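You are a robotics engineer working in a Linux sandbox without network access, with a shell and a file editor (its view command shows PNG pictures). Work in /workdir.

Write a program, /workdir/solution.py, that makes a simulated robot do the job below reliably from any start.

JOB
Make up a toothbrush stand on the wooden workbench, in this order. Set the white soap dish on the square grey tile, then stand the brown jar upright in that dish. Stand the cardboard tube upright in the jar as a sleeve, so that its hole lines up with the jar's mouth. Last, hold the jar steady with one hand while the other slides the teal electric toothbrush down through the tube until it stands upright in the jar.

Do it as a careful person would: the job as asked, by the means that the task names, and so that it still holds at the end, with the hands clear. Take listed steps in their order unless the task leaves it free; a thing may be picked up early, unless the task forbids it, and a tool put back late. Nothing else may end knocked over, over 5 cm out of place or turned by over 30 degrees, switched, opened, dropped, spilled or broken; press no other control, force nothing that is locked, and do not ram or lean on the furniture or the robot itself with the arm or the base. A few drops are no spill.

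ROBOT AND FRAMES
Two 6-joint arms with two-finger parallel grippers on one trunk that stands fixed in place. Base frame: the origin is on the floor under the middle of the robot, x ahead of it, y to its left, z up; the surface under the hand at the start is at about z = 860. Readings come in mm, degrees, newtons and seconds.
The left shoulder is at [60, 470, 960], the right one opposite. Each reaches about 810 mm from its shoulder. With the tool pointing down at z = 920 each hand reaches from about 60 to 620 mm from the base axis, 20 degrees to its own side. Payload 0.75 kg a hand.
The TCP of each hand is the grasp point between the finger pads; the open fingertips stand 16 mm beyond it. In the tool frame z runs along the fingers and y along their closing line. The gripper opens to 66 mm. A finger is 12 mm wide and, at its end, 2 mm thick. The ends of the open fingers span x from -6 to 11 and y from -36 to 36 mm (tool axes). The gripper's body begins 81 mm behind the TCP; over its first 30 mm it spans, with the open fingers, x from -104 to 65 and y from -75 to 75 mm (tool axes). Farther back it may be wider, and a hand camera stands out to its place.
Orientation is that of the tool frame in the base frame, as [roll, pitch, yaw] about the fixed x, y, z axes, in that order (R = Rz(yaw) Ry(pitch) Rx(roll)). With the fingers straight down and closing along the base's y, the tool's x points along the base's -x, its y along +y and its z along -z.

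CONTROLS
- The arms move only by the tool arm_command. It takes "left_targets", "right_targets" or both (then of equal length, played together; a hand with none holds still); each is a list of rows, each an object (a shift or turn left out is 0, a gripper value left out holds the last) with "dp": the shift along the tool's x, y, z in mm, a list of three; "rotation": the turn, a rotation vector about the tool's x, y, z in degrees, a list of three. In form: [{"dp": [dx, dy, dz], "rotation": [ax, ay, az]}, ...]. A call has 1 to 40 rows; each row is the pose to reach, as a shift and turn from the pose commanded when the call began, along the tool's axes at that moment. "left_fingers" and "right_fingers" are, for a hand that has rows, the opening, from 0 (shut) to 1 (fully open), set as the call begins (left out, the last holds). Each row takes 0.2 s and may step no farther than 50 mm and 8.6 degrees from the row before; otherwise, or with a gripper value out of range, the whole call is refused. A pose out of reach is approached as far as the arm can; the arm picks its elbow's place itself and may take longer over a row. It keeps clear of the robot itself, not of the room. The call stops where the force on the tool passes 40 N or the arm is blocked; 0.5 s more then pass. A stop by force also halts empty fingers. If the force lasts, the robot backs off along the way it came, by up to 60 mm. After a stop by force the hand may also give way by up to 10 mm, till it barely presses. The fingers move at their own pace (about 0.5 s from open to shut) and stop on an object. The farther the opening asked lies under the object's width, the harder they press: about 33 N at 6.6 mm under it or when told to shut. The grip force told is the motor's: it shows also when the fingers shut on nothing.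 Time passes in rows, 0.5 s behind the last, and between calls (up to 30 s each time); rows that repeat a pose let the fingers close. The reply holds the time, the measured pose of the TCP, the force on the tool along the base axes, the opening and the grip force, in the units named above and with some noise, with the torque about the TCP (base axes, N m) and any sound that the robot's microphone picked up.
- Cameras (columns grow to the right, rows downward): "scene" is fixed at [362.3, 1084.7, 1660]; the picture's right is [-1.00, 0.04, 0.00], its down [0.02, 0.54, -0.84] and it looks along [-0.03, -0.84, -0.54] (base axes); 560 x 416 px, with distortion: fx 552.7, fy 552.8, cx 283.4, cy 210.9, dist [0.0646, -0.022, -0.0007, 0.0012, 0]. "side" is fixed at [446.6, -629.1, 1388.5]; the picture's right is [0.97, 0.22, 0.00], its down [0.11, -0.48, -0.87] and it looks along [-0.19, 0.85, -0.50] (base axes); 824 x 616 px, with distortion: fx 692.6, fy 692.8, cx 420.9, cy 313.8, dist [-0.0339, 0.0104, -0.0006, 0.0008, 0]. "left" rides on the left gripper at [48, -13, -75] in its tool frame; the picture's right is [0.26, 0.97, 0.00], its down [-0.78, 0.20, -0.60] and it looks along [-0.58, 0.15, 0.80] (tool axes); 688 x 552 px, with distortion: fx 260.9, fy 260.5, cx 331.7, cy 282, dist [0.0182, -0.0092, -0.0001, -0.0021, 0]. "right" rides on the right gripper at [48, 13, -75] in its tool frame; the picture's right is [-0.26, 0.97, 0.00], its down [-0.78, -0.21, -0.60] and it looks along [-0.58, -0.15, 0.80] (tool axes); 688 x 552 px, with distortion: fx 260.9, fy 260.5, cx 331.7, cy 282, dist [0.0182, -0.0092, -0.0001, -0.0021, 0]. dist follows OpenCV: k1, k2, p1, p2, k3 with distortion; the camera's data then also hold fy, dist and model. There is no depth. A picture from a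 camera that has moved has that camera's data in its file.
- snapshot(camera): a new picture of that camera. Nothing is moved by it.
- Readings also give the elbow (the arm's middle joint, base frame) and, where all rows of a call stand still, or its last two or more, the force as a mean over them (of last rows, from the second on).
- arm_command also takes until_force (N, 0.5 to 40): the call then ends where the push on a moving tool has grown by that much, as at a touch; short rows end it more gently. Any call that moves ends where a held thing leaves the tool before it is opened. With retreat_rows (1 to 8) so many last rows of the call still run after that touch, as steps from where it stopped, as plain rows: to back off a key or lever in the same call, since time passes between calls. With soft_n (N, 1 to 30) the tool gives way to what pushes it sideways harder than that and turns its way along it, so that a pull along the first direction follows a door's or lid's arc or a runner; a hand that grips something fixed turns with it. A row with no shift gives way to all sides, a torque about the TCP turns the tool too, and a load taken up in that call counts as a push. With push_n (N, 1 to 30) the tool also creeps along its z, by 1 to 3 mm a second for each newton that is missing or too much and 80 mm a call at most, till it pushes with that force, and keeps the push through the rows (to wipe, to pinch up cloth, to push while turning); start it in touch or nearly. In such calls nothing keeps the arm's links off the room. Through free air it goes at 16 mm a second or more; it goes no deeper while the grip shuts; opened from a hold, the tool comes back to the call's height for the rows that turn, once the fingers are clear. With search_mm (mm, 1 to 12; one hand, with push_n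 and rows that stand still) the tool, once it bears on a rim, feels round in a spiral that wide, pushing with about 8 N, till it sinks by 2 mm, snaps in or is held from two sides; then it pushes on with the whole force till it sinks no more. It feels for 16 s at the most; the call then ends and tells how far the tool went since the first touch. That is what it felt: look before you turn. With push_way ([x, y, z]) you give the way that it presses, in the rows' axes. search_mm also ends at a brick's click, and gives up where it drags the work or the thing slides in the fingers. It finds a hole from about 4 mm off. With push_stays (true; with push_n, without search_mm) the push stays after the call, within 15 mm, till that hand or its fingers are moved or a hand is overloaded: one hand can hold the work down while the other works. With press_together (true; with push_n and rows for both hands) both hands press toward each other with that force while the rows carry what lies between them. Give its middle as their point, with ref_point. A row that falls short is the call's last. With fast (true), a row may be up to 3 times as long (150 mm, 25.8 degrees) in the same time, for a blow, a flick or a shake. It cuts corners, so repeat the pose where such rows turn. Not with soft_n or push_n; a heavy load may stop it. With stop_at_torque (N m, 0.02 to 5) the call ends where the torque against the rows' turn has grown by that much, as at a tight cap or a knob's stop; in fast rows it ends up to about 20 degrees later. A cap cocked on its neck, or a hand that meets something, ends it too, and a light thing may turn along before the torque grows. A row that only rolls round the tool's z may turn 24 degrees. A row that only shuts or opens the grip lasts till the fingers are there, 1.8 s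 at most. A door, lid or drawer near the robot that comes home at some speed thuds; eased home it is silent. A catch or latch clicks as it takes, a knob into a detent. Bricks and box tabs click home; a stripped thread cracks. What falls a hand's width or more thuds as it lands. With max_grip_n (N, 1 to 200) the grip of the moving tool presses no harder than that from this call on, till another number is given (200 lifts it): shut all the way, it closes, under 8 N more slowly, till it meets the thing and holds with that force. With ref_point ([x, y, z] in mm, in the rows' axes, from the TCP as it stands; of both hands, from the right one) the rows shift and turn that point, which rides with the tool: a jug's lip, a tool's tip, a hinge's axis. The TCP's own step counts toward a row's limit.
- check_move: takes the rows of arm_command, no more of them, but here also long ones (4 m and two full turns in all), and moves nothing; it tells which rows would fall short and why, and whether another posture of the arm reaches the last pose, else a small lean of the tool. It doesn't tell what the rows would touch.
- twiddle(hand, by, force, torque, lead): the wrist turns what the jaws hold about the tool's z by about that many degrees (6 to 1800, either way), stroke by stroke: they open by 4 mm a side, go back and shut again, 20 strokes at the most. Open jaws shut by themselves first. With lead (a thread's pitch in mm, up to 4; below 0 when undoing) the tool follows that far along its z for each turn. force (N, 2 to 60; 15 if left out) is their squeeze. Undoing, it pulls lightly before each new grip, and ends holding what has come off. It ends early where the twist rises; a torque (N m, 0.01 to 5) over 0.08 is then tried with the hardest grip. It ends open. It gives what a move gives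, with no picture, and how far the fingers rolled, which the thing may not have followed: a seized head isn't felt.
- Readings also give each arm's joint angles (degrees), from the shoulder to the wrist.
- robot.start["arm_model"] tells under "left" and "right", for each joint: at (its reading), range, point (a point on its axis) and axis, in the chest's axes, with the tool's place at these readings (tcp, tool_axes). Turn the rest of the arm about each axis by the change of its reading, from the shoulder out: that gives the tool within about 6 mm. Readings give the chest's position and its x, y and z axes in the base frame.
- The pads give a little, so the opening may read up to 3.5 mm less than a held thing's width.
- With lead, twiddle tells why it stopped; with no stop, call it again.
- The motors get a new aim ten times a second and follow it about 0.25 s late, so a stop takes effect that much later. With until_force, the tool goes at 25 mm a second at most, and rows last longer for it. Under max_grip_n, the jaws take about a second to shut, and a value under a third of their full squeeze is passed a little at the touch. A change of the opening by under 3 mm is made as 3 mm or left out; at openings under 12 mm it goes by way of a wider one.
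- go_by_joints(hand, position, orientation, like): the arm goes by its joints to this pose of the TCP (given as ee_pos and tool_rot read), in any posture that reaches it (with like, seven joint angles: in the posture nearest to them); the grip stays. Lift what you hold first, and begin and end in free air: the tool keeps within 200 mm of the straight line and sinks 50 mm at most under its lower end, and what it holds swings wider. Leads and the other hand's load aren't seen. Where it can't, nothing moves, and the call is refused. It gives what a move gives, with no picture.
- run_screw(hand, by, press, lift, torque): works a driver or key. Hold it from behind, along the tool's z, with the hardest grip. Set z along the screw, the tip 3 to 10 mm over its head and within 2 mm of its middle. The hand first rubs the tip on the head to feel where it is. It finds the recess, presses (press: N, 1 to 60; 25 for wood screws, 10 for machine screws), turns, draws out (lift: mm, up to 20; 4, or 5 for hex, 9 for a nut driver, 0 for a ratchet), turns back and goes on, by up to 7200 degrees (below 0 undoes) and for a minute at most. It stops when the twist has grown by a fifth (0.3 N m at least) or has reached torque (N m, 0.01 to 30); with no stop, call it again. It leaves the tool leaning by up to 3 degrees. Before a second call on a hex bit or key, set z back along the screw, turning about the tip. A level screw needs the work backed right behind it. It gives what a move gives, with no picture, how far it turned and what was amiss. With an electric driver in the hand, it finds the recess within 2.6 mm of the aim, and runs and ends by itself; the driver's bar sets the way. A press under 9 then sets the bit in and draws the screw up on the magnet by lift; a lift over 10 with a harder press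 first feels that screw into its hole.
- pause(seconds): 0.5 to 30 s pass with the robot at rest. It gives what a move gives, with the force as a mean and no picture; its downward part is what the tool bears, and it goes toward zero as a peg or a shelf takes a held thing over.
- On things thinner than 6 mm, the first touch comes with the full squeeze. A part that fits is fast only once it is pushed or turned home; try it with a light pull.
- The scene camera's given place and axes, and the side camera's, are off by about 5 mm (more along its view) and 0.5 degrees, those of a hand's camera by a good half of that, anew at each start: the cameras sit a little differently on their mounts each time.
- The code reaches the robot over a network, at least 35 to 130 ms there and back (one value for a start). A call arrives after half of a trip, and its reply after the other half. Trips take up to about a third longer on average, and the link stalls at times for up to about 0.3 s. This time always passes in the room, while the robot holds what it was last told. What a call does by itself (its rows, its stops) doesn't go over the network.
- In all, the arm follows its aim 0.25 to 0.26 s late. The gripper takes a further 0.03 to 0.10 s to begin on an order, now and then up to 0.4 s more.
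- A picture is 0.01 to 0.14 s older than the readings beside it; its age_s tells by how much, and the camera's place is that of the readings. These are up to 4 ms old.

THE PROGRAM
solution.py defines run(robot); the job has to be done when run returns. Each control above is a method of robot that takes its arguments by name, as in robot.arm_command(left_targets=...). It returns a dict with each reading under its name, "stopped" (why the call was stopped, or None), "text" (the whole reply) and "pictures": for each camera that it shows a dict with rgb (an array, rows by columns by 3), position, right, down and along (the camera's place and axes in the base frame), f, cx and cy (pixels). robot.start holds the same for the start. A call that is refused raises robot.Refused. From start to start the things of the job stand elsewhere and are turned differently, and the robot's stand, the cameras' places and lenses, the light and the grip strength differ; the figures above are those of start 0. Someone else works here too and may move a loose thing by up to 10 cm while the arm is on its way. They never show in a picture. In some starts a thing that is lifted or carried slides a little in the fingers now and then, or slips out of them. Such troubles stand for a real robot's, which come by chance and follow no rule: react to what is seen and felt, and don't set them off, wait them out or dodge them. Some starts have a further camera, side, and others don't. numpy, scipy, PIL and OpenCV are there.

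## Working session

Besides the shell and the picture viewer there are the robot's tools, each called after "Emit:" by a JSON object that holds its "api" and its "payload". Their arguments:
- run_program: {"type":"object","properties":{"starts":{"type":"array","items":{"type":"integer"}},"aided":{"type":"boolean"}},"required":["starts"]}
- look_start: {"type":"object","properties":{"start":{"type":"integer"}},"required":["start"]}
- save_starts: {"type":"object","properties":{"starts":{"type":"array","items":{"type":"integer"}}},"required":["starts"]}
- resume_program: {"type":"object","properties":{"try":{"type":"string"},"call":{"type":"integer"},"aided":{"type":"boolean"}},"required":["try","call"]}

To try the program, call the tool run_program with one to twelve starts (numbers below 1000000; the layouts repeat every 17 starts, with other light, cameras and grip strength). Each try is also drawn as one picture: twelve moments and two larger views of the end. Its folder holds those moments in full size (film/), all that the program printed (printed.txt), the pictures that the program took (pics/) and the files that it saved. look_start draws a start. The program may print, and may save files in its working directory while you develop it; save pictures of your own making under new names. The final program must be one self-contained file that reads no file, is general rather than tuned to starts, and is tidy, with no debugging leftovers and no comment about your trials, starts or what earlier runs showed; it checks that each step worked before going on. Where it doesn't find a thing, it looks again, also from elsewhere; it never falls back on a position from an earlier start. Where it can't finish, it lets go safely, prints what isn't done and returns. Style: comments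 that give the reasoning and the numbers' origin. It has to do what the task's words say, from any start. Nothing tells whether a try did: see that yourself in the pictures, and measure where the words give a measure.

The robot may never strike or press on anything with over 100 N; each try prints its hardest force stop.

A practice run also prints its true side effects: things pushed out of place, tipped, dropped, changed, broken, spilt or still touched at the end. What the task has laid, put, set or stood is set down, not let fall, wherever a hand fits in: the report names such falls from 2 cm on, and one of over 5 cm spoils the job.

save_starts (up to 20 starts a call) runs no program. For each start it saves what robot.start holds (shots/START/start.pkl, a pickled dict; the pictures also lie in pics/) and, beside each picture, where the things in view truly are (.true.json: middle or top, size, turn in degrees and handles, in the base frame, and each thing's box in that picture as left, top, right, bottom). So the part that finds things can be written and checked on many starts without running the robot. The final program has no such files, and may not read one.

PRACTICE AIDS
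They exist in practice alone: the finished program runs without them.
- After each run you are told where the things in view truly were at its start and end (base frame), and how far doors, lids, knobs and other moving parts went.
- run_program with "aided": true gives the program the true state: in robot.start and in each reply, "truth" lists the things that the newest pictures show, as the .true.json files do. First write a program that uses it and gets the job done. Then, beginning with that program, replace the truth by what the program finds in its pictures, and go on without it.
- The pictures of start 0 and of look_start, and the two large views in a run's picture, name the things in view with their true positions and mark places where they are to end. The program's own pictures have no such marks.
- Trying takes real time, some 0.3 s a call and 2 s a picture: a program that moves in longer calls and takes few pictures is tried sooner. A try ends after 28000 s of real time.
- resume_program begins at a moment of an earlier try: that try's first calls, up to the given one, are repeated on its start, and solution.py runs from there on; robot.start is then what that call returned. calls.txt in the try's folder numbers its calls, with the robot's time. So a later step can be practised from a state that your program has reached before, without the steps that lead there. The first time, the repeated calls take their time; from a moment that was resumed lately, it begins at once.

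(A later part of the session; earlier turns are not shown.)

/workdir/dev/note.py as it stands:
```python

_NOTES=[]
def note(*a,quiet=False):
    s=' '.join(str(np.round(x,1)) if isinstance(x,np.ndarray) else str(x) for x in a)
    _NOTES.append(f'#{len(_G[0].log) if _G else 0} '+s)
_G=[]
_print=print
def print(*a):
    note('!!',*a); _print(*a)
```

```bash
cd /workdir && ls && cat mk.sh && wc -l src/*.py dev/*.py && cat src/a_geometry.py src/b_arm.py
```

```text
__pycache__
ba.py
ba1.pkl
ba13.pkl
ba7.pkl
ba8.pkl
cache
dev
err.pkl
fing.pkl
kin.py
lay.py
m.py
mk.sh
mont.py
mounts.pkl
off.py
pics
runs
shots
solution.py
src
start0
t1.py
t10.py
t11.py
t12.py
t13.py
t14.py
t15.py
t16.py
t17.py
t18.py
t2.py
t3.py
t4.py
t5.py
t6.py
t7.py
t8.py
t9.py
util.py
#!/bin/bash
# mk.sh [test file]
cd /workdir; cat src/[a-e]_*.py ${1:-src/f_job.py} dev/note.py dev/log.py > solution.py; python -m py_compile solution.py
   95 src/a_geometry.py
  190 src/b_arm.py
  245 src/c_views.py
  231 src/d_things.py
  219 src/e_bench.py
  290 src/f_job.py
   66 dev/base0.py
   20 dev/log.py
    9 dev/note.py
   13 dev/survey.py
   29 dev/t_grip.py
 1407 total
"""Make up a toothbrush stand: dish on tile, jar in dish, tube in jar, brush through tube.

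The read pose of a hand is degrees off, while the fits of this job leave 2 to 5 mm.  So the
program first locates every picture on the bench by the wood's grain, and learns from that what
is wrong with each arm's readings.  The things are found by laying their outlines over several
located pictures.  Each is looked at again before it is gripped, in the fingers, and after it is
set down.

Units are mm and degrees; a pose is a 4 x 4 matrix in the base frame.
"""
import itertools

import cv2
import numpy as np
from numpy.linalg import inv, norm
from scipy.spatial.transform import Rotation

BENCH = 860.0       # height of the bench top; the calibration refers everything to this plane
OPEN = 66.0         # widest opening of the fingers
X, Y, Z = 0, 1, 2


class Setback(Exception):
    """A step went wrong in a way that a fresh look and another attempt may mend."""


# --------------------------------------------------------------------------------- geometry

def turn(axis, degrees):
    """Rotation about a coordinate axis; an array of angles gives an array of poses."""
    angle = np.radians(degrees)
    pose = np.tile(np.eye(4), np.shape(angle) + (1, 1))
    i, j = (axis + 1) % 3, (axis + 2) % 3
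    pose[..., i, i] = pose[..., j, j] = np.cos(angle)
    pose[..., j, i], pose[..., i, j] = np.sin(angle), -np.sin(angle)
    return pose


def shift(x, y, z):
    """Translation; arrays give an array of poses."""
    offset = np.stack(np.broadcast_arrays(x, y, z), -1)
    pose = np.tile(np.eye(4), offset.shape[:-1] + (1, 1))
    pose[..., :3, 3] = offset
    return pose


def nudge(pose, step):
    """The pose shifted by step[:3] and turned in place by the rotation vector step[3:]."""
    out = pose.copy()
    out[:3, 3] += step[:3]
    out[:3, :3] = Rotation.from_rotvec(step[3:], degrees=True).as_matrix() @ pose[:3, :3]
    return out


def gap(pose, origin):
    """The step with which nudge() takes origin to pose."""
    rotation = Rotation.from_matrix(pose[:3, :3] @ origin[:3, :3].T)
    return np.r_[pose[:3, 3] - origin[:3, 3], rotation.as_rotvec(degrees=True)]


def carry(pose, points):
    """Points given in the frame of a pose, in the frame that the pose is given in."""
    return points @ np.swapaxes(pose[..., :3, :3], -1, -2) + pose[..., None, :3, 3]


def unit(vectors):
    return vectors / np.maximum(norm(vectors, axis=-1, keepdims=True), 1e-9)


def lean(pose):
    """Angle between the z axis of a pose and the vertical."""
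    return np.degrees(np.arccos(np.clip(pose[..., Z, Z], -1, 1)))


def attitude(heading, tilt, roll=0.0):
    """Fingers tilted from straight down towards a heading.  They close level at a roll of 0
    (camera below them) and of 180 (camera above them)."""
    return turn(Z, heading) @ turn(Y, 180 - np.asarray(tilt)) @ turn(Z, roll)


def combinations(*choices):
    """Every combination of the choices, as one array for each."""
    return np.transpose(list(itertools.product(*choices)))


def rigid(axes, position):
    """Pose from rounded axes (the rows) and a position."""
    pose = shift(*position)
    pose[:3, :3] = Rotation.from_matrix(np.transpose(axes)).as_matrix()
    return pose


def camera_pose(picture):
    return rigid([picture["right"], picture["down"], picture["along"]], picture["position"])


# ------------------------------------------------------------------------------------- arms

# Links and joint ranges, worked out from the robot's arm_model.  The three wrist axes meet.
UPPER_ARM, FOREARM, HAND = 305.87, 300.0, 199.8
RISE = 78.77        # elevation of the upper arm at a shoulder reading of 0
# The elbow is kept from going straight and the wrist bent one way, so that a pose has one
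# posture and no path crosses a singularity.
LOWEST = np.array([-100.0, -100.0, 20.0, -170.0, 12.0, -171.0])
HIGHEST = np.array([120.0, 67.0, 172.0, 170.0, 122.0, 171.0])
# How far an arm may differ from its model (one sigma): six joint zeros, place and tilt of the
# shoulder, place and tilt of the tool, two link lengths, sag of shoulder and elbow.
FAULT_SIGMA = np.r_[1, 1, 1, 2, 2, 3, 4, 4, 3, .3, .3, .3, .7, .7, .7, .2, .2, .2, 1, 1, .3, .3]
PARKED = np.array([10.0, -35.0, 100.0, 0.0, 100.0, 10.0])   # drawn in beside the trunk


def wrist_reach(q):
    """Level distance from shoulder to wrist, which sets the weight on the shoulder."""
    return (UPPER_ARM * np.cos(np.radians(RISE - q[..., 1]))
            + FOREARM * np.sin(np.radians(q[..., 1] + q[..., 2])))


class Arm:
    """Kinematics and motion of one arm.  Joint vectors q are in terms of the readings."""

    def __init__(self, robot, name):
        self.robot, self.name = robot, name
        self.side = 1 if name == "right" else -1
        self.shoulder = shift(60, -470 * self.side, 960)
        self.fault = np.zeros(len(FAULT_SIGMA))
        self.lag_bias = np.zeros((2, 6))
        self.load = self.grip = None        # the thing in the fingers; its pose in the tool
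        self.read(robot.start)
        self.aim = self.q.copy()            # the joints as last commanded
        self.given_mount = inv(self.read_pose) @ camera_pose(robot.start["pictures"][name])
        self.mount = self.given_mount       # the camera on the tool, refined from the fingers

    def read(self, reply):
        turned = Rotation.from_euler("xyz", reply[self.name + "_tool_rot"], degrees=True)
        self.read_pose = rigid(turned.as_matrix().T, reply[self.name + "_ee_pos"])
        self.q = self.joints(self.read_pose, 0 * self.fault)
        self.width = reply[self.name + "_gripper_width"]
        if self.load:
            self.load.pose = self.tool() @ self.grip

    @staticmethod
    def zeros(q, fault):
        """What has to be added to the readings to give the true joint angles."""
        offset = np.zeros(np.shape(q)) + fault[:6]
        offset[..., 1] += fault[20] * wrist_reach(q) / 400
        offset[..., 2] += fault[21] * np.sin(np.radians(q[..., 1] + q[..., 2]))
        return offset

    def frames(self, q, fault):
        """Poses of elbow, wrist and tool."""
        a = np.moveaxis(q + self.zeros(q, fault), -1, 0)
        elbow = (nudge(self.shoulder, fault[6:12]) @ turn(Z, self.side * a[0])
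                 @ turn(Y, a[1] - RISE) @ shift(UPPER_ARM + fault[18], 0, 0))
        wrist = elbow @ turn(Y, a[2] + RISE - 90) @ shift(FOREARM + fault[19], 0, 0)
        tool = wrist @ turn(X, self.side * a[3]) @ turn(Y, a[4]) @ turn(X, self.side * a[5])
        return elbow, wrist, tool @ turn(Y, 90) @ nudge(shift(0, 0, HAND), fault[12:18])

    def tool(self, q=None, fault=None):
        """Where the tool truly is at these readings (by default, now)."""
        return self.frames(self.q if q is None else q, self.fault if fault is None else fault)[2]

    def joints(self, pose, fault=None):
        """Readings at which the tool truly has this pose; out of reach, the elbow is straight."""
        fault = self.fault if fault is None else fault
        wrist = (inv(nudge(self.shoulder, fault[6:12])) @ pose
                 @ inv(nudge(shift(0, 0, HAND), fault[12:18])) @ turn(Y, -90))
        x, y, z = np.moveaxis(wrist[..., :3, 3], -1, 0)
        a, b = UPPER_ARM + fault[18], FOREARM + fault[19]
        bend = np.arccos(np.clip((x * x + y * y + z * z - a * a - b * b) / (2 * a * b), -1, 1))
        rise = np.arctan2(z, np.hypot(x, y)) + np.arctan2(b * np.sin(bend), a + b * np.cos(bend))
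        yaw, rise, bend = np.degrees([np.arctan2(y, x), rise, bend])
        m = turn(Y, rise - bend) @ turn(Z, -yaw) @ wrist
        twist, pitch, roll = np.degrees([np.arctan2(m[..., 1, 0], -m[..., 2, 0]),
                                         np.arccos(np.clip(m[..., 0, 0], -1, 1)),
                                         np.arctan2(m[..., 0, 1], m[..., 0, 2])])
        q = np.stack([self.side * yaw, RISE - rise, bend + 90 - RISE,
                      self.side * twist, pitch, self.side * roll], -1)
        return q - self.zeros(q - self.zeros(q, fault), fault)

    def spheres(self, q, width):
        """Centres and radii of spheres that enclose the arm; the first eight are the fingers.
        The sizes follow the gripper's given extents and its outline in the pictures."""
        hand = [(x, s * (width / 2 + y), z, r) for s in (-1, 1) for x, y, z, r in
                ((4, 1, 10, 7), (3, 5, -9, 11), (2, 11, -31, 18), (0, 19, -60, 27))]
        hand += [(0, -44, -104, 35), (0, 0, -104, 35), (0, 44, -104, 35),
                 (48, 13 * self.side, -86, 22), (-42, 0, -116, 26), (-76, 0, -122, 37),
                 (0, 0, -152, 40), (0, 0, -200, 42)]
        hand = np.array(hand, float)
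        elbow, wrist, tool = self.frames(q, self.fault)
        links = [carry(frame, np.outer(np.arange(-55, -300, -55), (1, 0, 0)))
                 for frame in (wrist, elbow)]
        return (np.concatenate([carry(tool, hand[:, :3])] + links, -2),
                np.r_[hand[:, 3], [40] * 10])

    def lag(self, q, rising):
        """How far each joint stops short of its command, for a rising or a falling reading.
        This is friction and sag, measured on the arm; at shoulder and elbow it grows with the
        weight that they bear."""
        reach = wrist_reach(q) / 100
        forearm = np.sin(np.radians(q[1] + q[2]))
        up = np.array([.15, .5 - .16 * reach, -.25 + .5 * forearm, .3, .05, .2])
        down = np.array([-.2, -.35 - .52 * reach, -.8 * forearm, -.25, -.4, -.2])
        return np.where(rising, up + self.lag_bias[1], down + self.lag_bias[0])

    def command(self, aims, **options):
        """Send joint vectors as rows, forty to a call."""
        for first in range(0, len(aims), 40):
            part = aims[first:first + 40]
            steps = [gap(pose, np.eye(4)) for pose in
                     inv(self.tool(self.aim, 0 * self.fault)) @ self.tool(part, 0 * self.fault)]
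            rows = [{"dp": step[:3].tolist(), "rotation": step[3:].tolist()} for step in steps]
            reply = self.robot.arm_command(**{self.name + "_targets": rows}, **options)
            self.read(reply)
            self.aim = part[-1]
            if reply["stopped"]:
                self.resume()
                raise Setback(f"the {self.name} arm was stopped: {reply['stopped']}")

    def resume(self, raised=0.0):
        """Rows count from the commanded pose, which is unknown at the start and after a stop.
        A move by joints, to where the arm is or a little higher, makes it known."""
        self.aim = self.q - raised * np.eye(6)[1]
        pose = self.tool(self.aim, 0 * self.fault)
        angles = Rotation.from_matrix(pose[:3, :3]).as_euler("xyz", degrees=True)
        self.read(self.robot.go_by_joints(
            hand=self.name, position=pose[:3, 3].tolist(), orientation=angles.tolist(),
            like=np.insert(self.aim, 2, 0.0).tolist()))

    def follow(self, path, pace, free=True):
        """Run through joint vectors at up to `pace` mm a row, easing in and out.  Each joint
        is led by its lag; moves in free air also teach what that lag is today."""
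        path = np.vstack([self.q, path])
        path = np.vstack([np.linspace(a, b, 6)[1:] for a, b in zip(path, path[1:])])
        path = np.vstack([self.q, path])
        poses = self.tool(path)
        steps = np.array([gap(b, a) for a, b in zip(poses, poses[1:])])
        # A degree counts as 5 mm, which keeps a row of 36 mm under the limit of 8.6 degrees.
        lengths = np.max([norm(steps[:, :3], axis=1), 5 * norm(steps[:, 3:], axis=1),
                          4 * np.abs(np.diff(path, axis=0)).max(1)], 0)
        along = np.r_[0, np.cumsum(lengths + 1e-6)]
        count = int(along[-1] / pace) + 4
        speed = np.minimum(np.minimum(np.arange(count), np.arange(count)[::-1]) + 1, 4)
        marks = np.cumsum(speed) / speed.sum() * along[-1]
        held, lag, aims = self.q.copy(), self.aim - self.q, []
        rising, led = np.zeros(6, bool), np.zeros(6, bool)
        for q in np.transpose([np.interp(marks, along, joint) for joint in path.T]):
            moves = np.abs(q - held) > 0.04
            rising, held = np.where(moves, q > held, rising), np.where(moves, q, held)
            lag, led = np.where(moves, self.lag(q, rising), lag), led | moves
            aims.append(held + lag)
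        self.command(np.array(aims))
        if free:
            self.lag_bias[rising.astype(int), range(6)] += 0.6 * led * (held - self.q)
            self.lag_bias = self.lag_bias.clip(-0.6, 0.6)

    def line(self, start, goal):
        """Joint vectors that take the tool straight from one pose to another."""
        step = gap(goal, start)
        parts = np.linspace(0, 1, 2 + int(max(norm(step[:3]) / 10, norm(step[3:]) / 3)))
        return self.joints(np.array([nudge(start, step * part) for part in parts[1:]]))

    def move(self, goal, pace=12, free=True):
        """Go straight to a true pose."""
        path = self.line(self.tool(), goal)
        if not within_range(path, slack=3).all():
            raise Setback(f"the {self.name} arm can't reach")
        self.follow(path, pace, free)

    def settle(self, goal, tolerance=1.0):
        """Move to a pose, then work off what friction has left of the way."""
        self.move(goal)
        for _ in range(4):
            if norm(gap(goal, self.tool())[:3]) < tolerance:
                break
            self.move(goal)

    def fingers(self, width, force=200):
        """Set the opening, holding still until the fingers are there."""
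        self.command(np.tile(self.aim, (5, 1)), max_grip_n=force,
                     **{self.name + "_fingers": float(np.clip(width / OPEN, 0, 1))})


def within_range(q, slack=0.0):
    return ((q > LOWEST - slack) & (q < HIGHEST + slack)).all(-1)
```

```bash
cd /workdir && cat src/c_views.py src/d_things.py
```

```text
# --------------------------------------------------------------------------------- pictures

# One finger in the tool frame, y counted outwards from its pad, measured in the hand cameras'
# pictures: two convex parts that cover it, and its two long straight edges.
FINGER_PARTS = (
    np.array([(8, 0, 17), (-2, 0, 16), (-28, 7, -56), (19, 26, -39), (-28, 30, -56),
              (21, 7, -42)], float),
    np.array([(x, y, z) for y in (7, 44) for x, z in
              ((21, -40), (28, -50), (28, -57), (23, -68), (-19, -62), (-19, -85))], float))
FINGER_EDGES = (np.linspace((-3.3, 0.4, 11.3), (-26.6, 7.0, -52.5), 24),
                np.linspace((15.3, 17.5, -20.4), (8.7, 1.9, 13.7), 14))


def sample(image, pixels, outside=None):
    """Bilinear values of an image at a two-dimensional array of pixel positions."""
    border = {"borderMode": cv2.BORDER_REPLICATE} if outside is None else {"borderValue": outside}
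    return cv2.remap(image, pixels.astype(np.float32), None, cv2.INTER_LINEAR, **border)


class View:
    """A picture, and the pose from which it was truly taken."""

    def __init__(self, picture, arm):
        self.picture, self.arm = picture, arm
        self.given = camera_pose(picture)
        # Logarithms make a contrast the same in light and in shade; 12 keeps black calm.
        self.colour = np.log(cv2.GaussianBlur(np.float32(picture["rgb"]), (0, 0), 0.7) + 12)
        self.wood = np.zeros(3)                                      # the bench's usual colour
        self.robot = np.zeros(self.colour.shape[:2], np.float32)     # 1 where the robot shows
        self.covered = self.robot.copy()                             # 1 where things show
        self.grain = self.slope = None
        if arm:
            self.q = arm.joints(self.given @ inv(arm.given_mount), 0 * arm.fault)
        self.pose = self.expected()

    def expected(self, change=0.0):
        """The pose according to the readings and to what is known of the arm's faults."""
        if not self.arm:
            return self.given.copy()
        return self.arm.tool(self.q, self.arm.fault + change) @ self.arm.mount

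    def local(self, points):
        return (points - self.pose[:3, 3]) @ self.pose[:3, :3]

    def pixels(self, local):
        """Pixels of points in the camera's frame, by OpenCV's lens model."""
        p = self.picture
        k1, k2, p1, p2, k3 = p["dist"]
        depth = np.maximum(local[..., Z], 1.0)
        x, y = (local[..., X] / depth).clip(-6, 6), (local[..., Y] / depth).clip(-6, 6)
        r2 = np.minimum(x * x + y * y, 3.5)     # the model holds only within the picture
        radial = 1 + r2 * (k1 + r2 * (k2 + r2 * k3))
        return np.stack([p["f"] * (x * radial + 2 * p1 * x * y + p2 * (r2 + 2 * x * x)) + p["cx"],
                         p["fy"] * (y * radial + 2 * p2 * x * y + p1 * (r2 + 2 * y * y)) + p["cy"]],
                        -1)

    def project(self, points):
        return self.pixels(self.local(points))

    def blot(self, mask, local):
        """Mark the convex hull of points in the camera's frame."""
        local = local[local[:, Z] > 5]
        if len(local) > 2:
            cv2.fillConvexPoly(mask, cv2.convexHull(np.int32(self.pixels(local))), 1)

    def mask_robot(self, postures):
        """Mark the arms, given as {arm: (q, opening)}."""
        ball = unit(np.array([p for p in itertools.product((-1, 0, 1), repeat=3) if any(p)]))
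        for arm, (q, width) in postures.items():
            centres, radii = arm.spheres(q, width)
            first = 0
            if arm is self.arm:
                first = 16      # the own hand has a finer model, and most of it is behind us
                for part, side in itertools.product(FINGER_PARTS, (-1, 1)):
                    points = (part + (0, width / 2, 0)) * (1, side, 1)
                    self.blot(self.robot, carry(inv(arm.mount), points))
            for centre, radius in zip(centres[first:], radii[first:]):
                self.blot(self.robot, self.local(centre + 1.15 * radius * ball))
        self.robot = cv2.dilate(self.robot, np.ones((7, 7), np.uint8))


def fit_mount(arm, views):
    """Find how the camera sits on the hand, from the outlines of the open fingers.  In the mean
    of several pictures they stand dark against an even background."""
    image = np.mean([view.colour.mean(2) for view in views], 0)
    edges = [((edge + (0, OPEN / 2, 0)) * (1, side, 1))[::side]
             for edge in FINGER_EDGES for side in (-1, 1)]
    sigma, change = np.array([2.5, 2.5, 2.5, .3, .3, .3]), np.zeros(6)

    def outline(step):
        return [views[0].pixels(carry(inv(nudge(arm.given_mount, step)), edge)) for edge in edges]

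    for reach in (22, 14, 8, 5, 3):
        at = np.vstack(outline(change))
        out = np.vstack([unit(np.gradient(e, axis=0))[:, ::-1] * (-1, 1) for e in outline(change)])
        offsets = np.arange(-reach, reach + 0.1, 0.25)
        across = at[:, None] + offsets[:, None] * out[:, None]
        rise = sample(image, across + 0.7 * out[:, None]) - sample(image, across - 0.7 * out[:, None])
        slope = np.transpose([((np.vstack(outline(change + e)) - at) * out).sum(1)
                              for e in np.eye(6)])
        step = np.zeros(6)
        for scale in (reach, reach / 3, max(0.5, reach / 8)):
            miss = offsets[rise.argmax(1)] - slope @ step
            weight = (rise.max(1) > 0.05) / (1 + (miss / scale) ** 2) ** 2
            step += np.linalg.solve(slope.T * weight @ slope + np.diag(sigma ** -2),
                                    slope.T @ (weight * miss) - (change + step) / sigma ** 2)
        change += step
    arm.mount = nudge(arm.given_mount, change)


class Grain:
    """The wood's pattern in one view, laid flat on the bench with `cell` mm to a pixel."""

    def __init__(self, view, cell):
        self.view, self.cell, self.pose = view, cell, view.pose.copy()
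        # All of the bench that the arms can work over.
        x, y = np.meshgrid(np.arange(190, 650, cell), np.arange(-500, 560, cell), indexing="ij")
        self.grid = np.stack([x, y, np.full_like(x, BENCH)], -1)
        local = view.local(self.grid)
        pixels, height = view.pixels(local), self.pose[Z, 3] - BENCH
        colour = cv2.GaussianBlur(view.colour, (0, 0), cell / 1.5 - 0.7)
        colour = sample(colour, pixels)
        good = (sample(view.robot + view.covered, pixels, 1) == 0) & (local[..., Z] > 30)
        # Seen at under 15 degrees, or with over 6 mm to a pixel, the grain is a smear.
        good &= height > 0.25 * norm(local, axis=-1)
        good &= local[..., Z] ** 2 < 6 * view.picture["f"] * height
        # Wood is redder than green and greener than blue; what is much less so is not wood.
        warmth = cv2.GaussianBlur(-np.diff(colour), (0, 0), 1.5)
        warm = good & (warmth > 0.12).all(-1)
        if warm.any():
            view.wood = np.median(colour[warm], 0)
        good &= (warmth > -np.diff(view.wood) * (0.6, 0.5)).all(-1) & (colour.mean(2) > 3.6)
        good = cv2.morphologyEx(np.uint8(good), cv2.MORPH_CLOSE, np.ones((7, 7), np.uint8))
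        self.good = np.float32(cv2.erode(good, np.ones((9, 9), np.uint8)))
        fine, broad = (cv2.GaussianBlur(colour[..., 1] * self.good, (0, 0), sigma)
                       / (cv2.GaussianBlur(self.good, (0, 0), sigma) + 1e-4) for sigma in (1, 4))
        self.pattern = np.tanh((fine - broad) / 0.06) * self.good

    def match(self, other, reach, half=14):
        """Patches found in both views within `reach` pixels: their rays in either camera, and
        a weight matrix for each, since a streak of grain tells its place only across itself."""
        shared = cv2.blur(self.good * other.good, (2 * half + 1,) * 2)
        wide, found = half + reach, []
        for i, j in itertools.product(*(range(wide, n - wide, half + 4) for n in shared.shape)):
            if shared[i, j] < 0.7:
                continue
            score = cv2.matchTemplate(
                other.pattern[i - wide:i + wide + 1, j - wide:j + wide + 1],
                self.pattern[i - half:i + half + 1, j - half:j + half + 1], cv2.TM_CCOEFF_NORMED)
            a, b = np.unravel_index(score.argmax(), score.shape)
            if score[a, b] < 0.6 or min(a, b) < 1 or max(a, b) == 2 * reach:
                continue
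            s = score[a - 1:a + 2, b - 1:b + 2]
            mixed = (s[0, 2] + s[2, 0] - s[0, 0] - s[2, 2]) / 4
            bend = np.array([[2 * s[1, 1] - s[0, 1] - s[2, 1], mixed],
                             [mixed, 2 * s[1, 1] - s[1, 0] - s[1, 2]]])
            if np.linalg.eigvalsh(bend)[0] < 0.004:
                continue
            peak = np.linalg.solve(bend, [s[2, 1] - s[0, 1], s[1, 2] - s[1, 0]]).clip(-2, 2) / 2
            spread = inv(bend * 6 / (1.05 - s[1, 1])) + 0.08 * np.eye(2)
            found.append((self.grid[i, j], np.r_[peak + (a - reach, b - reach), 0] * self.cell,
                          np.linalg.cholesky(inv(spread)).T / self.cell))
        if len(found) < 4:
            return []
        points, moved, weights = map(np.array, zip(*found))
        return [(self.view, carry(inv(self.pose), points),
                 other.view, carry(inv(other.pose), points + moved), weights)]


def on_bench(view, rays):
    """Where rays of a view meet the bench, and how that changes with a nudge of the view."""
    rays = rays @ view.pose[:3, :3].T
    rays = rays * (BENCH - view.pose[Z, 3]) / rays[:, Z:]
    slide = (np.eye(3) - rays[:, :, None] / rays[:, Z:, None] * (0, 0, 1))[:, :2]
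    swing = np.radians(np.cross(rays[:, None], np.eye(3)))
    return (view.pose[:3, 3] + rays)[:, :2], np.concatenate([slide, slide @ swing], -1)


class Calibration:
    """One least-squares problem for the poses of all views and the faults of both arms."""

    def __init__(self, arms, views):
        self.arms, self.views = arms, list(views)
        # From coarse to fine: at first a hand's picture may lie 50 mm off on the bench.
        for cell, reach in ((3.0, 18), (1.5, 12), (1.5, 5), (1.5, 3)):
            for view in views:
                view.grain = Grain(view, cell)
            self.links = [link for a, b in itertools.combinations(views, 2)
                          for link in a.grain.match(b.grain, reach)]
            self.adjust(np.geomspace(2 * reach, 1.5, 7))

    def add(self, view):
        """Locate a new view against the five that share most wood with it."""
        self.views.append(view)
        earlier = self.links
        for reach in (7, 3):
            view.grain = Grain(view, 1.5)
            others = sorted(self.views[:-1], key=lambda v: -(v.grain.good * view.grain.good).sum())
            fresh = [link for v in others[:5] for link in v.grain.match(view.grain, reach)]
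            self.links = earlier + fresh
            self.adjust((1.5, 1.5), (2 * reach, reach), len(earlier))

    def adjust(self, scales, new_scales=None, first_new=np.inf):
        """Gauss-Newton steps; a patch that misses by more than `scale` sigma fades out."""
        count = len(FAULT_SIGMA)
        slot = {arm: np.arange(count) + count * k for k, arm in enumerate(self.arms)}
        slot.update({view: np.arange(6) + 6 * k + 2 * count for k, view in enumerate(self.views)})
        for scale, new_scale in zip(scales, new_scales or scales):
            size = 2 * count + 6 * len(self.views)
            normal, pull = np.zeros((size, size)), np.zeros(size)

            def term(owners, slope, miss):
                index = np.concatenate([slot[owner] for owner in owners])
                normal[np.ix_(index, index)] += slope.T @ slope
                pull[index] -= slope.T @ miss

            for arm in self.arms:
                term([arm], np.diag(1 / FAULT_SIGMA), arm.fault / FAULT_SIGMA)
            for view in self.views:
                expected = view.expected()
                if not view.arm:    # the fixed cameras are given to about 5 mm and half a degree
                    sigma = np.repeat([5, 0.4], 3)
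                    term([view], np.diag(1 / sigma), gap(view.pose, expected) / sigma)
                    continue
                if view.slope is None:
                    view.slope = np.transpose([gap(view.expected(e), expected)
                                               for e in np.eye(count)])
                sigma = np.repeat([0.4, 0.08], 3)       # what the arm's model leaves unexplained
                term([view, view.arm], np.c_[np.eye(6), -view.slope] / sigma[:, None],
                     gap(view.pose, expected) / sigma)
            for k, (a, rays_a, b, rays_b, weights) in enumerate(self.links):
                (at_a, slope_a), (at_b, slope_b) = on_bench(a, rays_a), on_bench(b, rays_b)
                miss = weights @ (at_a - at_b)[:, :, None]
                limit = new_scale if k >= first_new else scale
                # 0.4, because patches overlap and each view is used in several pairs.
                trust = 0.4 / (1 + (miss ** 2).sum(1, keepdims=True) / limit ** 2)
                slope = weights @ np.concatenate([slope_a, -slope_b], -1)
                term([a, b], (trust * slope).reshape(-1, 12), (trust * miss).ravel())
            step = np.linalg.solve(normal, pull)
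            for arm in self.arms:
                arm.fault += step[slot[arm]]
            for view in self.views:
                view.pose[:] = nudge(view.pose, step[slot[view]])


# ----------------------------------------------------------------------------------- things

# Weights on the logarithms of red, green and blue that tell a surface from the wood around it.
GREY, WHITE, DARK, TEAL = (-.6, 0, 1), (0, 0, .8), (-.33, -.33, -.33), (-1, .8, .2)
ANY = (0, 0, 0)     # jar and tube have the wood's colour: any change marks their outline
# Depths inside a patch's border that are compared: a patch differs from what lies outside it,
# a frame (the shadow round a lying tube) from what lies on both sides of it.
PATCH, FRAME = [(7, -8)], [(0, 13), (0, -13)]
CLEAR_EDGE = 0.08   # a step of 8 % in colour; grain and noise mostly stay under half of that
# How far a fit may move a pose (one sigma; shift along and turn about the base's axes).
RESTING = np.array([30, 30, 0.1, 0.03, 0.03, 20])
NUDGED = np.array([2, 2, 0.1, 0.03, 0.03, 2])
LEANING = np.array([3, 3, 2, 4, 4, 4])
HELD = np.array([2, 2, 3, 4, 4, 4])


class Thing:
    """An upright shape whose every level section is a rectangle `core` (half sides; zero for
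    a round thing) grown by the radius that `profile` gives for that height.

    rims: (height, radius, side, front, contrast) of edges that show.  An edge is seen from
        above its plane (side 1), below it (-1) or both (0); with `front`, only on the wall
        that faces the camera.  `contrast` weighs the colour inside it against that outside.
    stances: (tipped, height, half sides, contrast) of the patch that the thing makes in a view
        from above, for each way in which it can rest on the bench.
    """

    def __init__(self, name, core, profile, rims, stances, flank=None, floor=None):
        self.name, self.core, self.rims, self.stances = name, np.array(core, float), rims, stances
        self.levels, self.radii = np.transpose(profile).astype(float)
        self.height, self.flank, self.floor = self.levels[-1], flank, floor
        self.pose = None        # of the middle of its foot, z along its axis
        self.views = []         # the views taken since it last moved

    def radius(self, z):
        return np.interp(z, self.levels, self.radii)

    def middle(self, pose=None):
        return (self.pose if pose is None else pose)[:3] @ (0, 0, self.height / 2, 1)

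    def ring(self, z, radius):
        """Points round a level section, and the outward direction at each."""
        angles = np.radians(np.arange(5, 360, 10))
        out = np.c_[np.cos(angles), np.sin(angles), 0 * angles]
        corners = np.sign(out) * (*self.core, 0)
        if self.core.any():
            sides = np.array([(1, 0, 0), (0, 1, 0), (-1, 0, 0), (0, -1, 0)])
            along = np.linspace(-0.9, 0.9, 12)[:, None]
            bends = slice(1, 9 if radius else 0, 3)
            corners, out = map(np.vstack, zip(*[part for k, side in enumerate(sides) for part in (
                ((side + along * sides[(k + 1) % 4]) * (*self.core, 0), np.tile(side, (12, 1))),
                (corners[9 * k:][bends], out[9 * k:][bends]))]))
        return corners + radius * out + (0, 0, z), out

    def hull(self, pose, margin=0.0):
        """Points all over the wall."""
        levels = np.linspace(-margin, self.height + margin, 2 + int(self.height / 25))
        return carry(pose, np.vstack([self.ring(z, self.radius(z) + margin)[0][::2] for z in levels]))

    def wall_distance(self, local):
        """Level distance of points in the thing's frame from its wall; negative inside."""
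        beyond = np.abs(local[..., :2]) - self.core
        return (norm(np.maximum(beyond, 0), axis=-1) + np.minimum(beyond.max(-1), 0)
                - self.radius(local[..., Z]))

    def distance(self, points):
        """Distance of points from the thing, taken as solid."""
        local = carry(inv(self.pose), points)
        along = np.maximum(local[..., Z] - self.height, -local[..., Z])
        return np.hypot(np.maximum(self.wall_distance(local), 0), np.maximum(along, 0))

    def hides(self, points, eye):
        """Whether the line of sight to each point passes through this thing's wall."""
        steps = np.arange(3, 260, 4.0)[:, None]
        local = carry(inv(self.pose), points[:, None] + steps * unit(eye - points)[:, None])
        level = (local[..., Z] > -2) & (local[..., Z] < self.height + 2)
        distance = np.where(level, self.wall_distance(local), np.nan)
        return (distance[:, 1:] * distance[:, :-1] < 0).any(1) | (np.abs(distance) < 2).any(1)

    def outline(self, eye):
        """Strips of edge that show from an eye in the thing's frame: points, the direction of
        the edge and the outward direction at each, and the contrast."""
        for z, radius, side, front, contrast in self.rims:
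            points, out = self.ring(z, radius)
            flare = (self.radius(z + 3) - self.radius(z - 3)) / 6
            seen = (unit(eye - points) * (out - (0, 0, flare))).sum(1) > (0.1 if front else -9)
            if side * unit(eye - (0, 0, z))[Z] > 0.1 or not side:
                yield points[seen], np.cross((0, 0, 1), out[seen]), out[seen], contrast
        if self.flank is not None:
            # Where the line of sight grazes a round wall: cos = (r + r' dz) / distance.
            z = np.arange(5, min(self.height - 3, 190), 4.0)
            radius, flare = self.radius(z), (self.radius(z + 2) - self.radius(z - 2)) / 4
            cosine = (radius + flare * (eye[Z] - z)) / max(norm(eye[:2]), 1e-6)
            z, radius, flare, cosine = (v[np.abs(cosine) < 0.95] for v in (z, radius, flare, cosine))
            for side in (-1, 1):
                angle = np.arctan2(eye[Y], eye[X]) + side * np.arccos(cosine)
                out = np.c_[np.cos(angle), np.sin(angle), -flare]
                points = np.c_[radius[:, None] * out[:, :2], z]
                yield points, np.cross(out, eye - points), out, self.flank

    def edges(self, view, pose, reach, others):
        """Look for the outline in a view, up to `reach` mm to either side.  For each point in
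        sight: its place, the direction across the edge, the offset at which the edge lies,
        the edge's strength, and the size of a pixel there."""
        eye = view.pose[:3, 3]
        strips = [s for s in self.outline(carry(inv(pose), eye[None])[0]) if len(s[0])]
        if not strips:
            return np.zeros((0, 9))
        points, along, out = (np.vstack([s[k] for s in strips]) for k in range(3))
        contrast = np.vstack([np.tile(s[3], (len(s[0]), 1)) for s in strips])
        across = unit(np.cross(along, carry(inv(pose), eye[None]) - points))
        across = across * np.sign((across * out).sum(1, keepdims=True)) @ pose[:3, :3].T
        points = carry(pose, points)
        depth = view.local(points)[:, Z]
        pixel = np.maximum(depth, 1) / view.picture["f"]
        offsets = np.maximum(reach, 2.5 * pixel)[:, None] * np.linspace(-1, 1, 41)
        half = np.maximum(pixel, reach / 16)[:, None]
        inner, outer = (view.project(points[:, None] + (offsets + side * half)[..., None]
                                     * across[:, None]) for side in (-1, 1))
        change = sample(view.colour, inner) - sample(view.colour, outer)
        # An outline runs on from point to point, which grain and noise don't.
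        joined = (norm(np.diff(points, axis=0), axis=1) < 14)[:, None, None]
        mixed = change.copy()
        mixed[1:] += joined * (change[:-1] - change[1:]) / 3
        mixed[:-1] += joined * (change[1:] - change[:-1]) / 3
        strength = np.where(contrast.any(1)[:, None], (mixed * contrast[:, None]).sum(-1),
                            norm(mixed, axis=-1) / np.sqrt(3))
        peaks = strength[:, 1:-1] * (strength[:, 1:-1] >= np.maximum(strength[:, 2:], strength[:, :-2]))
        best = 1 + (np.sqrt(peaks.clip(0)) * (1 - 0.4 * np.linspace(-1, 1, 39) ** 2)).argmax(1)
        rows = np.arange(len(points))
        robot = sample(view.robot, inner, 1) + sample(view.robot, outer, 1)
        seen = (depth > 35) & (robot[rows, best] + robot[:, 20] == 0)
        for other in others:
            if seen.any():
                seen[seen] = ~other.hides(points[seen], eye)
        return np.c_[points, across, offsets[rows, best], peaks[rows, best - 1], pixel][seen]

    def fit(self, views, pose, sigma, others, pivot=None, reaches=(7, 4, 2.5, 1.5)):
        """Lay the outline on the views, starting from a pose and turning about a pivot.
        Returns the share of the outline that lies on an edge, and the pose."""
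        start = frame = shift(*(self.middle(pose) if pivot is None else pivot))
        inside = inv(start) @ pose
        for reach in reaches:
            found = np.vstack([self.edges(view, frame @ inside, reach, others) for view in views])
            across, offset, strength, pixel = found[:, 3:6], *found[:, 6:].T
            slope = np.c_[across, np.radians(np.cross(found[:, :3] - frame[:3, 3], across))]
            noise = np.hypot(0.6 * pixel, 0.4)      # 0.4 mm for the view's own place
            step = np.zeros(6)
            for scale in np.geomspace(1.5 * reach, max(1.2, reach / 3), 4):
                miss = offset - slope @ step
                weight = (0.3 * np.clip(strength / CLEAR_EDGE, 0, 1) ** 2
                          / (1 + (miss / noise / scale) ** 2) ** 2 / noise ** 2)
                step += np.linalg.solve(
                    slope.T * weight @ slope + np.diag(sigma ** -2.0),
                    slope.T @ (weight * miss) - (gap(frame, start) + step) / sigma ** 2)
            frame = nudge(frame, step)
        return self.support(views, frame @ inside, others)[0], frame @ inside

    def support(self, views, pose, others):
        """Share of the outline in sight that lies on a clear edge (a scrap of outline counts
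        less), and how many of its points are in sight."""
        offset, strength, pixel = np.vstack([self.edges(view, pose, 4, others)
                                             for view in views])[:, 6:].T
        hits = np.clip(strength / CLEAR_EDGE, 0, 1) * (np.abs(offset) < np.hypot(0.8 * pixel, 0.8))
        return hits.sum() / (len(hits) + 8), len(hits)

    def proposals(self, views, stance, others, count=6):
        """Poses at which the views, merged at the thing's height, show a patch of its size."""
        tipped, height, (long, short), contrast, strips = stance
        cell = 3.0
        x, y = np.meshgrid(np.arange(130, 720, cell), np.arange(-480, 640, cell), indexing="ij")
        grid = np.stack([x, y, np.full_like(x, BENCH + height)], -1)
        total, weights = np.zeros(grid.shape), np.full(x.shape + (1,), 1e-6)
        for view in views:
            local = view.local(grid)
            pixels = view.pixels(local)
            good = (sample(view.robot, pixels, 1) == 0) & (local[..., Z] > 30)
            if good.any():
                colour = sample(view.colour, pixels)
                steep = good * ((view.pose[Z, 3] - BENCH - height) / norm(local, axis=-1)) ** 2
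                total += steep[..., None] * (colour - view.wood)
                weights += steep[..., None]
        merged = np.float32(total / weights @ contrast)
        span = np.arange(-int(1.5 * long / cell) - 4, int(1.5 * long / cell) + 5) * cell
        headings = np.arange(0, 90 if long == short else 180, 7.5)
        scores = []
        for heading in np.radians(headings):
            u = span[:, None] * np.cos(heading) + span * np.sin(heading)
            v = span * np.cos(heading) - span[:, None] * np.sin(heading)
            sides = []
            for depth, along, width in ((long - u, v, short), (long + u, v, short),
                                        (short - v, u, long), (short + v, u, long)):
                for pair in strips:
                    a, b = ((np.abs(along) < 0.8 * width) & (np.abs(depth - d) < 4.5) for d in pair)
                    sides.append(cv2.filter2D(merged, -1, a / a.sum() - b / b.sum()))
            scores.append(np.min(sides, 0) + 0.3 * np.mean(np.minimum(sides, 0.4), 0))
        best, heading = np.max(scores, 0), headings[np.argmax(scores, 0)]
        for other in others if tipped else ():
            best[other.distance(grid - (0, 0, height)) < (other.height > 10) * 15.0] = -np.inf
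        for _ in range(count):
            at = np.unravel_index(best.argmax(), best.shape)
            best[np.hypot(x - x[at], y - y[at]) < 25] = -np.inf
            pose = shift(x[at], y[at], BENCH) @ turn(Z, heading[at])
            if not tipped:
                yield pose
                continue
            for way in (0, 180):
                yield pose @ turn(Z, way) @ shift(-long, 0, self.radii.max()) @ turn(Y, 90)


def job_things():
    """The five things, as measured in calibrated pictures."""
    return (
        Thing("tile", (74, 74), [(0, 0), (8, 0)], [(7.6, 0.2, 1, False, GREY)],
              [(False, 8, (74, 74), GREY, PATCH)], floor=8),
        Thing("dish", (38.6, 22.6), [(0, 9), (3, 10.5), (21, 17)],
              [(20.6, 17.1, 1, False, WHITE), (3.4, 10.3, 1, True, WHITE)],
              [(False, 21, (55, 39), WHITE, PATCH)], floor=4),
        Thing("jar", (0, 0), [(0, 29.7), (30, 31.5), (58, 32.8), (75, 28.3)],
              [(75, 25.5, 1, False, DARK), (0, 29.7, 1, True, ANY)],
              [(False, 75, (25, 25), DARK, PATCH)], ANY, floor=4),
        Thing("tube", (0, 0), [(0, 20.6), (90, 20.6)],
              [(90, 19.4, 1, False, DARK), (0, 19.4, -1, False, DARK),
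               (90, 20.6, -1, True, ANY), (0, 20.6, 1, True, ANY)],
              [(True, 16, (45, 22), DARK, FRAME)], ANY),
        Thing("brush", (0, 0), [(0, 13.6), (20, 14.3), (60, 13.3), (100, 13.2), (110, 12.3), (125, 10.2),
                                (140, 6.8), (155, 3.5), (195, 2.8), (197, 8), (222, 8)],
              [(2.4, 13.6, 1, True, TEAL)],
              [(False, 55, (14, 14), TEAL, PATCH)], TEAL))
```

```bash
cd /workdir && cat src/e_bench.py
```

```text
# ---------------------------------------------------------------------- looking and travelling

# Right-hand poses (x, y, z, heading, tilt, roll) for the first look round; the left hand mirrors
# them.  They are 55 mm above the tallest thing and vary every joint, to show each one's fault.
SURVEY = ((310, -330, 1150, 40, 5, 0), (380, -200, 1150, -5, 5, 0), (300, -60, 1150, 50, 20, 0),
          (430, -130, 1155, 20, 40, -130), (440, -150, 1155, 65, 40, 130))
FOUND = 0.5         # share of an outline on edges: true places give 0.55 to 0.95, others 0.2 to 0.4
FAST, SLOW = 34, 5  # mm a row, through free air and close to a thing


class Bench:
    """What is known of the bench, and ways to move over it without touching anything."""

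    def __init__(self, robot):
        self.robot = robot
        self.left, self.right = self.arms = Arm(robot, "left"), Arm(robot, "right")
        self.tile, self.dish, self.jar, self.tube, self.brush = self.things = job_things()
        self.fixed = [name for name in robot.start["pictures"] if name not in ("left", "right")]
        self.fixed_poses, self.calibration = {}, None

    def other(self, arm):
        return self.right if arm is self.left else self.left

    def known(self, *but):
        return [thing for thing in self.things if thing.pose is not None and thing not in but]

    def postures(self):
        return {arm: (arm.q, arm.width) for arm in self.arms}

    def picture(self, camera):
        """A new view from an arm or from a fixed camera (given by name)."""
        arm = camera if camera in self.arms else None
        name = arm.name if arm else camera
        return View(self.robot.snapshot(camera=name)["pictures"][name], arm)

    def survey(self):
        """Look over the bench with every camera, calibrate, and find the things."""
        taken = [(View(self.robot.start["pictures"][arm.name], arm), self.postures())
                 for arm in self.arms]
        for arm in self.arms:
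            arm.resume(raised=5)
            arm.follow([PARKED], FAST)
        for name in self.fixed:
            taken.append((self.picture(name), self.postures()))
            self.fixed_poses[name] = taken[-1][0].pose
        for arm in self.arms:
            for q in self.lookouts(arm):
                arm.follow([q], FAST)
                taken.append((self.picture(arm), self.postures()))
            arm.follow([PARKED], FAST)
            fit_mount(arm, [view for view, _ in taken if view.arm is arm])
        views = [view for view, _ in taken]
        for view, postures in taken:
            view.pose[:] = view.expected()
            view.mask_robot(postures)
        self.calibration = Calibration(self.arms, views)
        # The tube is the hardest to tell from the wood, so the others are found first.
        for thing in (self.tile, self.dish, self.jar, self.brush, self.tube):
            if not self.search(thing, views):
                self.find(thing)

    @staticmethod
    def lookouts(arm):
        s = arm.side
        return [arm.joints(shift(x, s * y, z) @ attitude(s * heading, tilt, s * roll))
                for x, y, z, heading, tilt, roll in SURVEY]

    def look(self, *cameras):
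        """New, located views from these cameras."""
        views = [self.picture(camera) for camera in cameras]
        for camera, view in zip(cameras, views):
            view.mask_robot(self.postures())
            for thing in self.known(self.tile):
                view.blot(view.covered, view.local(thing.hull(thing.pose, 6)))
            if view.arm:
                view.arm.q = view.q
                self.calibration.add(view)
            else:
                view.pose = self.fixed_poses[camera]
                Grain(view, 3.0)
        return views

    def ground(self, point, thing):
        """Height of what a thing would rest on at this point: the bench or an earlier thing."""
        beneath = [other for other in self.things[:self.things.index(thing)]
                   if other.pose is not None and other.floor and lean(other.pose) < 10
                   and other.wall_distance(carry(inv(other.pose), point[None] * (1, 1, 0)
                                                 + (0, 0, other.pose[Z, 3])))[0] < 0]
        return max([BENCH] + [other.pose[Z, 3] + other.floor for other in beneath])

    def search(self, thing, views):
        """Look for a thing all over the bench in these views; tell whether it was found."""
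        others = self.known(thing)
        poses = [pose for stance in thing.stances for pose in thing.proposals(views, stance, others)]
        fits = [thing.fit(views, shift(0, 0, self.ground(thing.middle(pose), thing) - BENCH) @ pose,
                          RESTING, others, reaches=(10, 6, 3.5, 2)) for pose in poses]
        share, pose = max(fits, key=lambda fit: fit[0])
        note("search", thing.name, np.sort([f[0] for f in fits])[::-1][:4] * 100, pose[:3, 3], quiet=share > .6)
        if share > FOUND:
            thing.pose, thing.views = pose, list(views)
        return share > FOUND

    def find(self, thing):
        """Search for a thing in fresh views, from more and more places."""
        views = self.look(*self.arms, *self.fixed)
        if self.search(thing, views):
            return
        for arm in self.arms:
            if not arm.load:
                for q in self.lookouts(arm)[:3]:
                    if self.clearance(arm, q) > 25:
                        self.travel(arm, q)
                        views += self.look(arm)
                self.travel(arm, PARKED)
                if self.search(thing, views):
                    return
        raise Setback(f"the {thing.name} is nowhere to be seen")

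    def review(self, views, *needed):
        """Check the resting things against new views, and refine the place of those needed
        next.  One that should show and doesn't has been moved, and is searched for."""
        for thing in self.known(*(arm.load for arm in self.arms)):
            others = self.known(thing)
            before, in_sight = thing.support(views, thing.pose, others)
            if in_sight < (25 if thing in needed else 60):
                continue
            share, pose = thing.fit(views, thing.pose, NUDGED, others)
            note("review", thing.name, round(before, 2), round(share, 2), in_sight, gap(pose, thing.pose)[:2], quiet=share > .45)
            if share < 0.35:
                if not self.search(thing, views) and (thing in needed or share < 0.22):
                    self.find(thing)
            elif before < 0.6 * share and share > FOUND:
                thing.pose, thing.views = pose, list(views)
            elif thing in needed:
                thing.views = thing.views[-10:] + views
                thing.pose = thing.fit(thing.views, thing.pose, NUDGED, others, reaches=(3, 1.5))[1]

    def clearance(self, arm, q, width=None, touch=(), against=None):
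        """Least distance of an arm and its load from everything else, for joint vectors q.
        Fingers and load may come close to the things in `touch`, and then also to the bench.
        `against` gives postures of the other arm to reckon with, instead of its present one."""
        centres, radii = arm.spheres(q, arm.width if width is None else width)
        working = np.arange(len(radii)) < 8
        if arm.load:
            load = carry(arm.tool(q), arm.load.hull(arm.grip)[::2])
            centres = np.concatenate([centres, load], -2)
            radii, working = (np.pad(v, (0, load.shape[-2]), constant_values=c)
                              for v, c in ((radii, 0), (working, True)))
        exempt = np.where(working, np.inf, 0)
        # Soaps and the like, up to 30 mm high, lie in the back half; machines line the far edge.
        floor = BENCH + 30 * (centres[..., X] > 500)
        room = np.minimum(centres[..., Z] - floor, np.maximum(620 - centres[..., X],
                                                              centres[..., Z] - 1250))
        room = room + (exempt if touch else 0)
        for thing in self.known(arm.load):
            room = np.minimum(room, thing.distance(centres) + (exempt if thing in touch else 0))
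        other = self.other(arm)
        for posture in [other.q] if against is None else against:
            for centre, radius in zip(*other.spheres(posture, other.width)):
                room = np.minimum(room, norm(centres - centre, axis=-1) - radius)
        return (room - radii).min(-1)

    def strain(self, arm, poses, *how):
        """How bad tool poses are: infinite where out of reach or too tight, else growing near
        a joint's limit, a singularity or an obstacle.  `how` is passed on to clearance()."""
        q = arm.joints(poses)
        fine = within_range(q)
        margin = np.minimum(q[fine] - LOWEST, HIGHEST - q[fine])
        room = self.clearance(arm, q[fine], *how)
        cost = np.full(fine.shape, np.inf)
        cost[fine] = ((np.maximum(1 - margin / (10, 10, 20, 20, 25, 15), 0) ** 2).sum(-1)
                      + (np.maximum(35 - room, 0) / 20) ** 2 + np.where(room < 3, np.inf, 0))
        return cost

    def travel(self, arm, goal):
        """Go to a joint vector by the shortest of a family of detours that keeps clear."""
        ends = np.array([arm.q, goal])
        poses = arm.tool(ends)
        inward = unit((arm.shoulder[:3, 3] - poses[:, :3, 3]) * (1, 1, 0))
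        wanted = min(30, self.clearance(arm, ends).min() - 2)
        routes = [ends, np.array([arm.q, PARKED, goal])]
        for back, up in itertools.product((0, 60, 130, 220), (0, 30, 70, 130, 200, 260)):
            via = arm.joints(shift(*(back * inward + (0, 0, up)).T) @ poses).clip(LOWEST, HIGHEST)
            routes += [np.array([arm.q, *part, goal]) for part in (via[:1], via[1:], via)]
        routes.sort(key=lambda route: norm(np.diff(arm.tool(route)[:, :3, 3], axis=0), axis=1).sum())
        best, widest = None, -np.inf
        for route in routes:
            path = np.vstack([np.linspace(a, b, 3 + int(np.abs(b - a) @ (6, 6, 4, 2, 2, 1) / 25))
                              for a, b in zip(route, route[1:])])
            room = self.clearance(arm, path).min()
            if room > widest:
                best, widest = route, room
            if room >= wanted:
                break
        if widest < min(wanted, 10):
            raise Setback(f"there is no clear way for the {arm.name} arm")
        arm.follow(best[1:], FAST if not arm.load else 0.7 * FAST)

    def watch(self, arm, point, against):
        """Bring an idle arm's camera to bear on a point, well clear of the postures that the
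        other arm is going to take."""
        heading, tilt, distance, roll = combinations(
            range(0, 360, 15), (10, 25, 40, 55), (230, 290, 360, 450), (0, 180))
        # The point is put 17 degrees above the picture's middle, where no finger hides it.
        poses = attitude(heading, tilt, roll)
        sight = (poses @ arm.mount @ shift(0, -0.29 * distance, 0.96 * distance))[:, :3, 3]
        poses[:, :3, 3] = point - sight
        q, eyes = arm.joints(poses), (poses @ arm.mount)[:, :3, 3]
        lines = point + np.linspace(0.25, 1, 8)[:, None, None] * (eyes - point)
        centres, radii = self.other(arm).spheres(against[-1], OPEN)
        free = (norm(lines[..., None, :] - centres, axis=-1) - radii).min((0, 2))
        room = self.clearance(arm, q, OPEN, (), against)
        cost = (self.strain(arm, poses) + distance / 150
                + 6 * (unit(eyes - point)[:, Z] - 0.65) ** 2       # best from 40 degrees up
                + (np.maximum(35 - free, 0) / 15) ** 2 + (np.maximum(90 - room, 0) / 25) ** 2)
        note("watch", round(cost.min(), 1), q[cost.argmin()], quiet=True)
        self.travel(arm, q[cost.argmin()] if cost.min() < 12 else PARKED)
```

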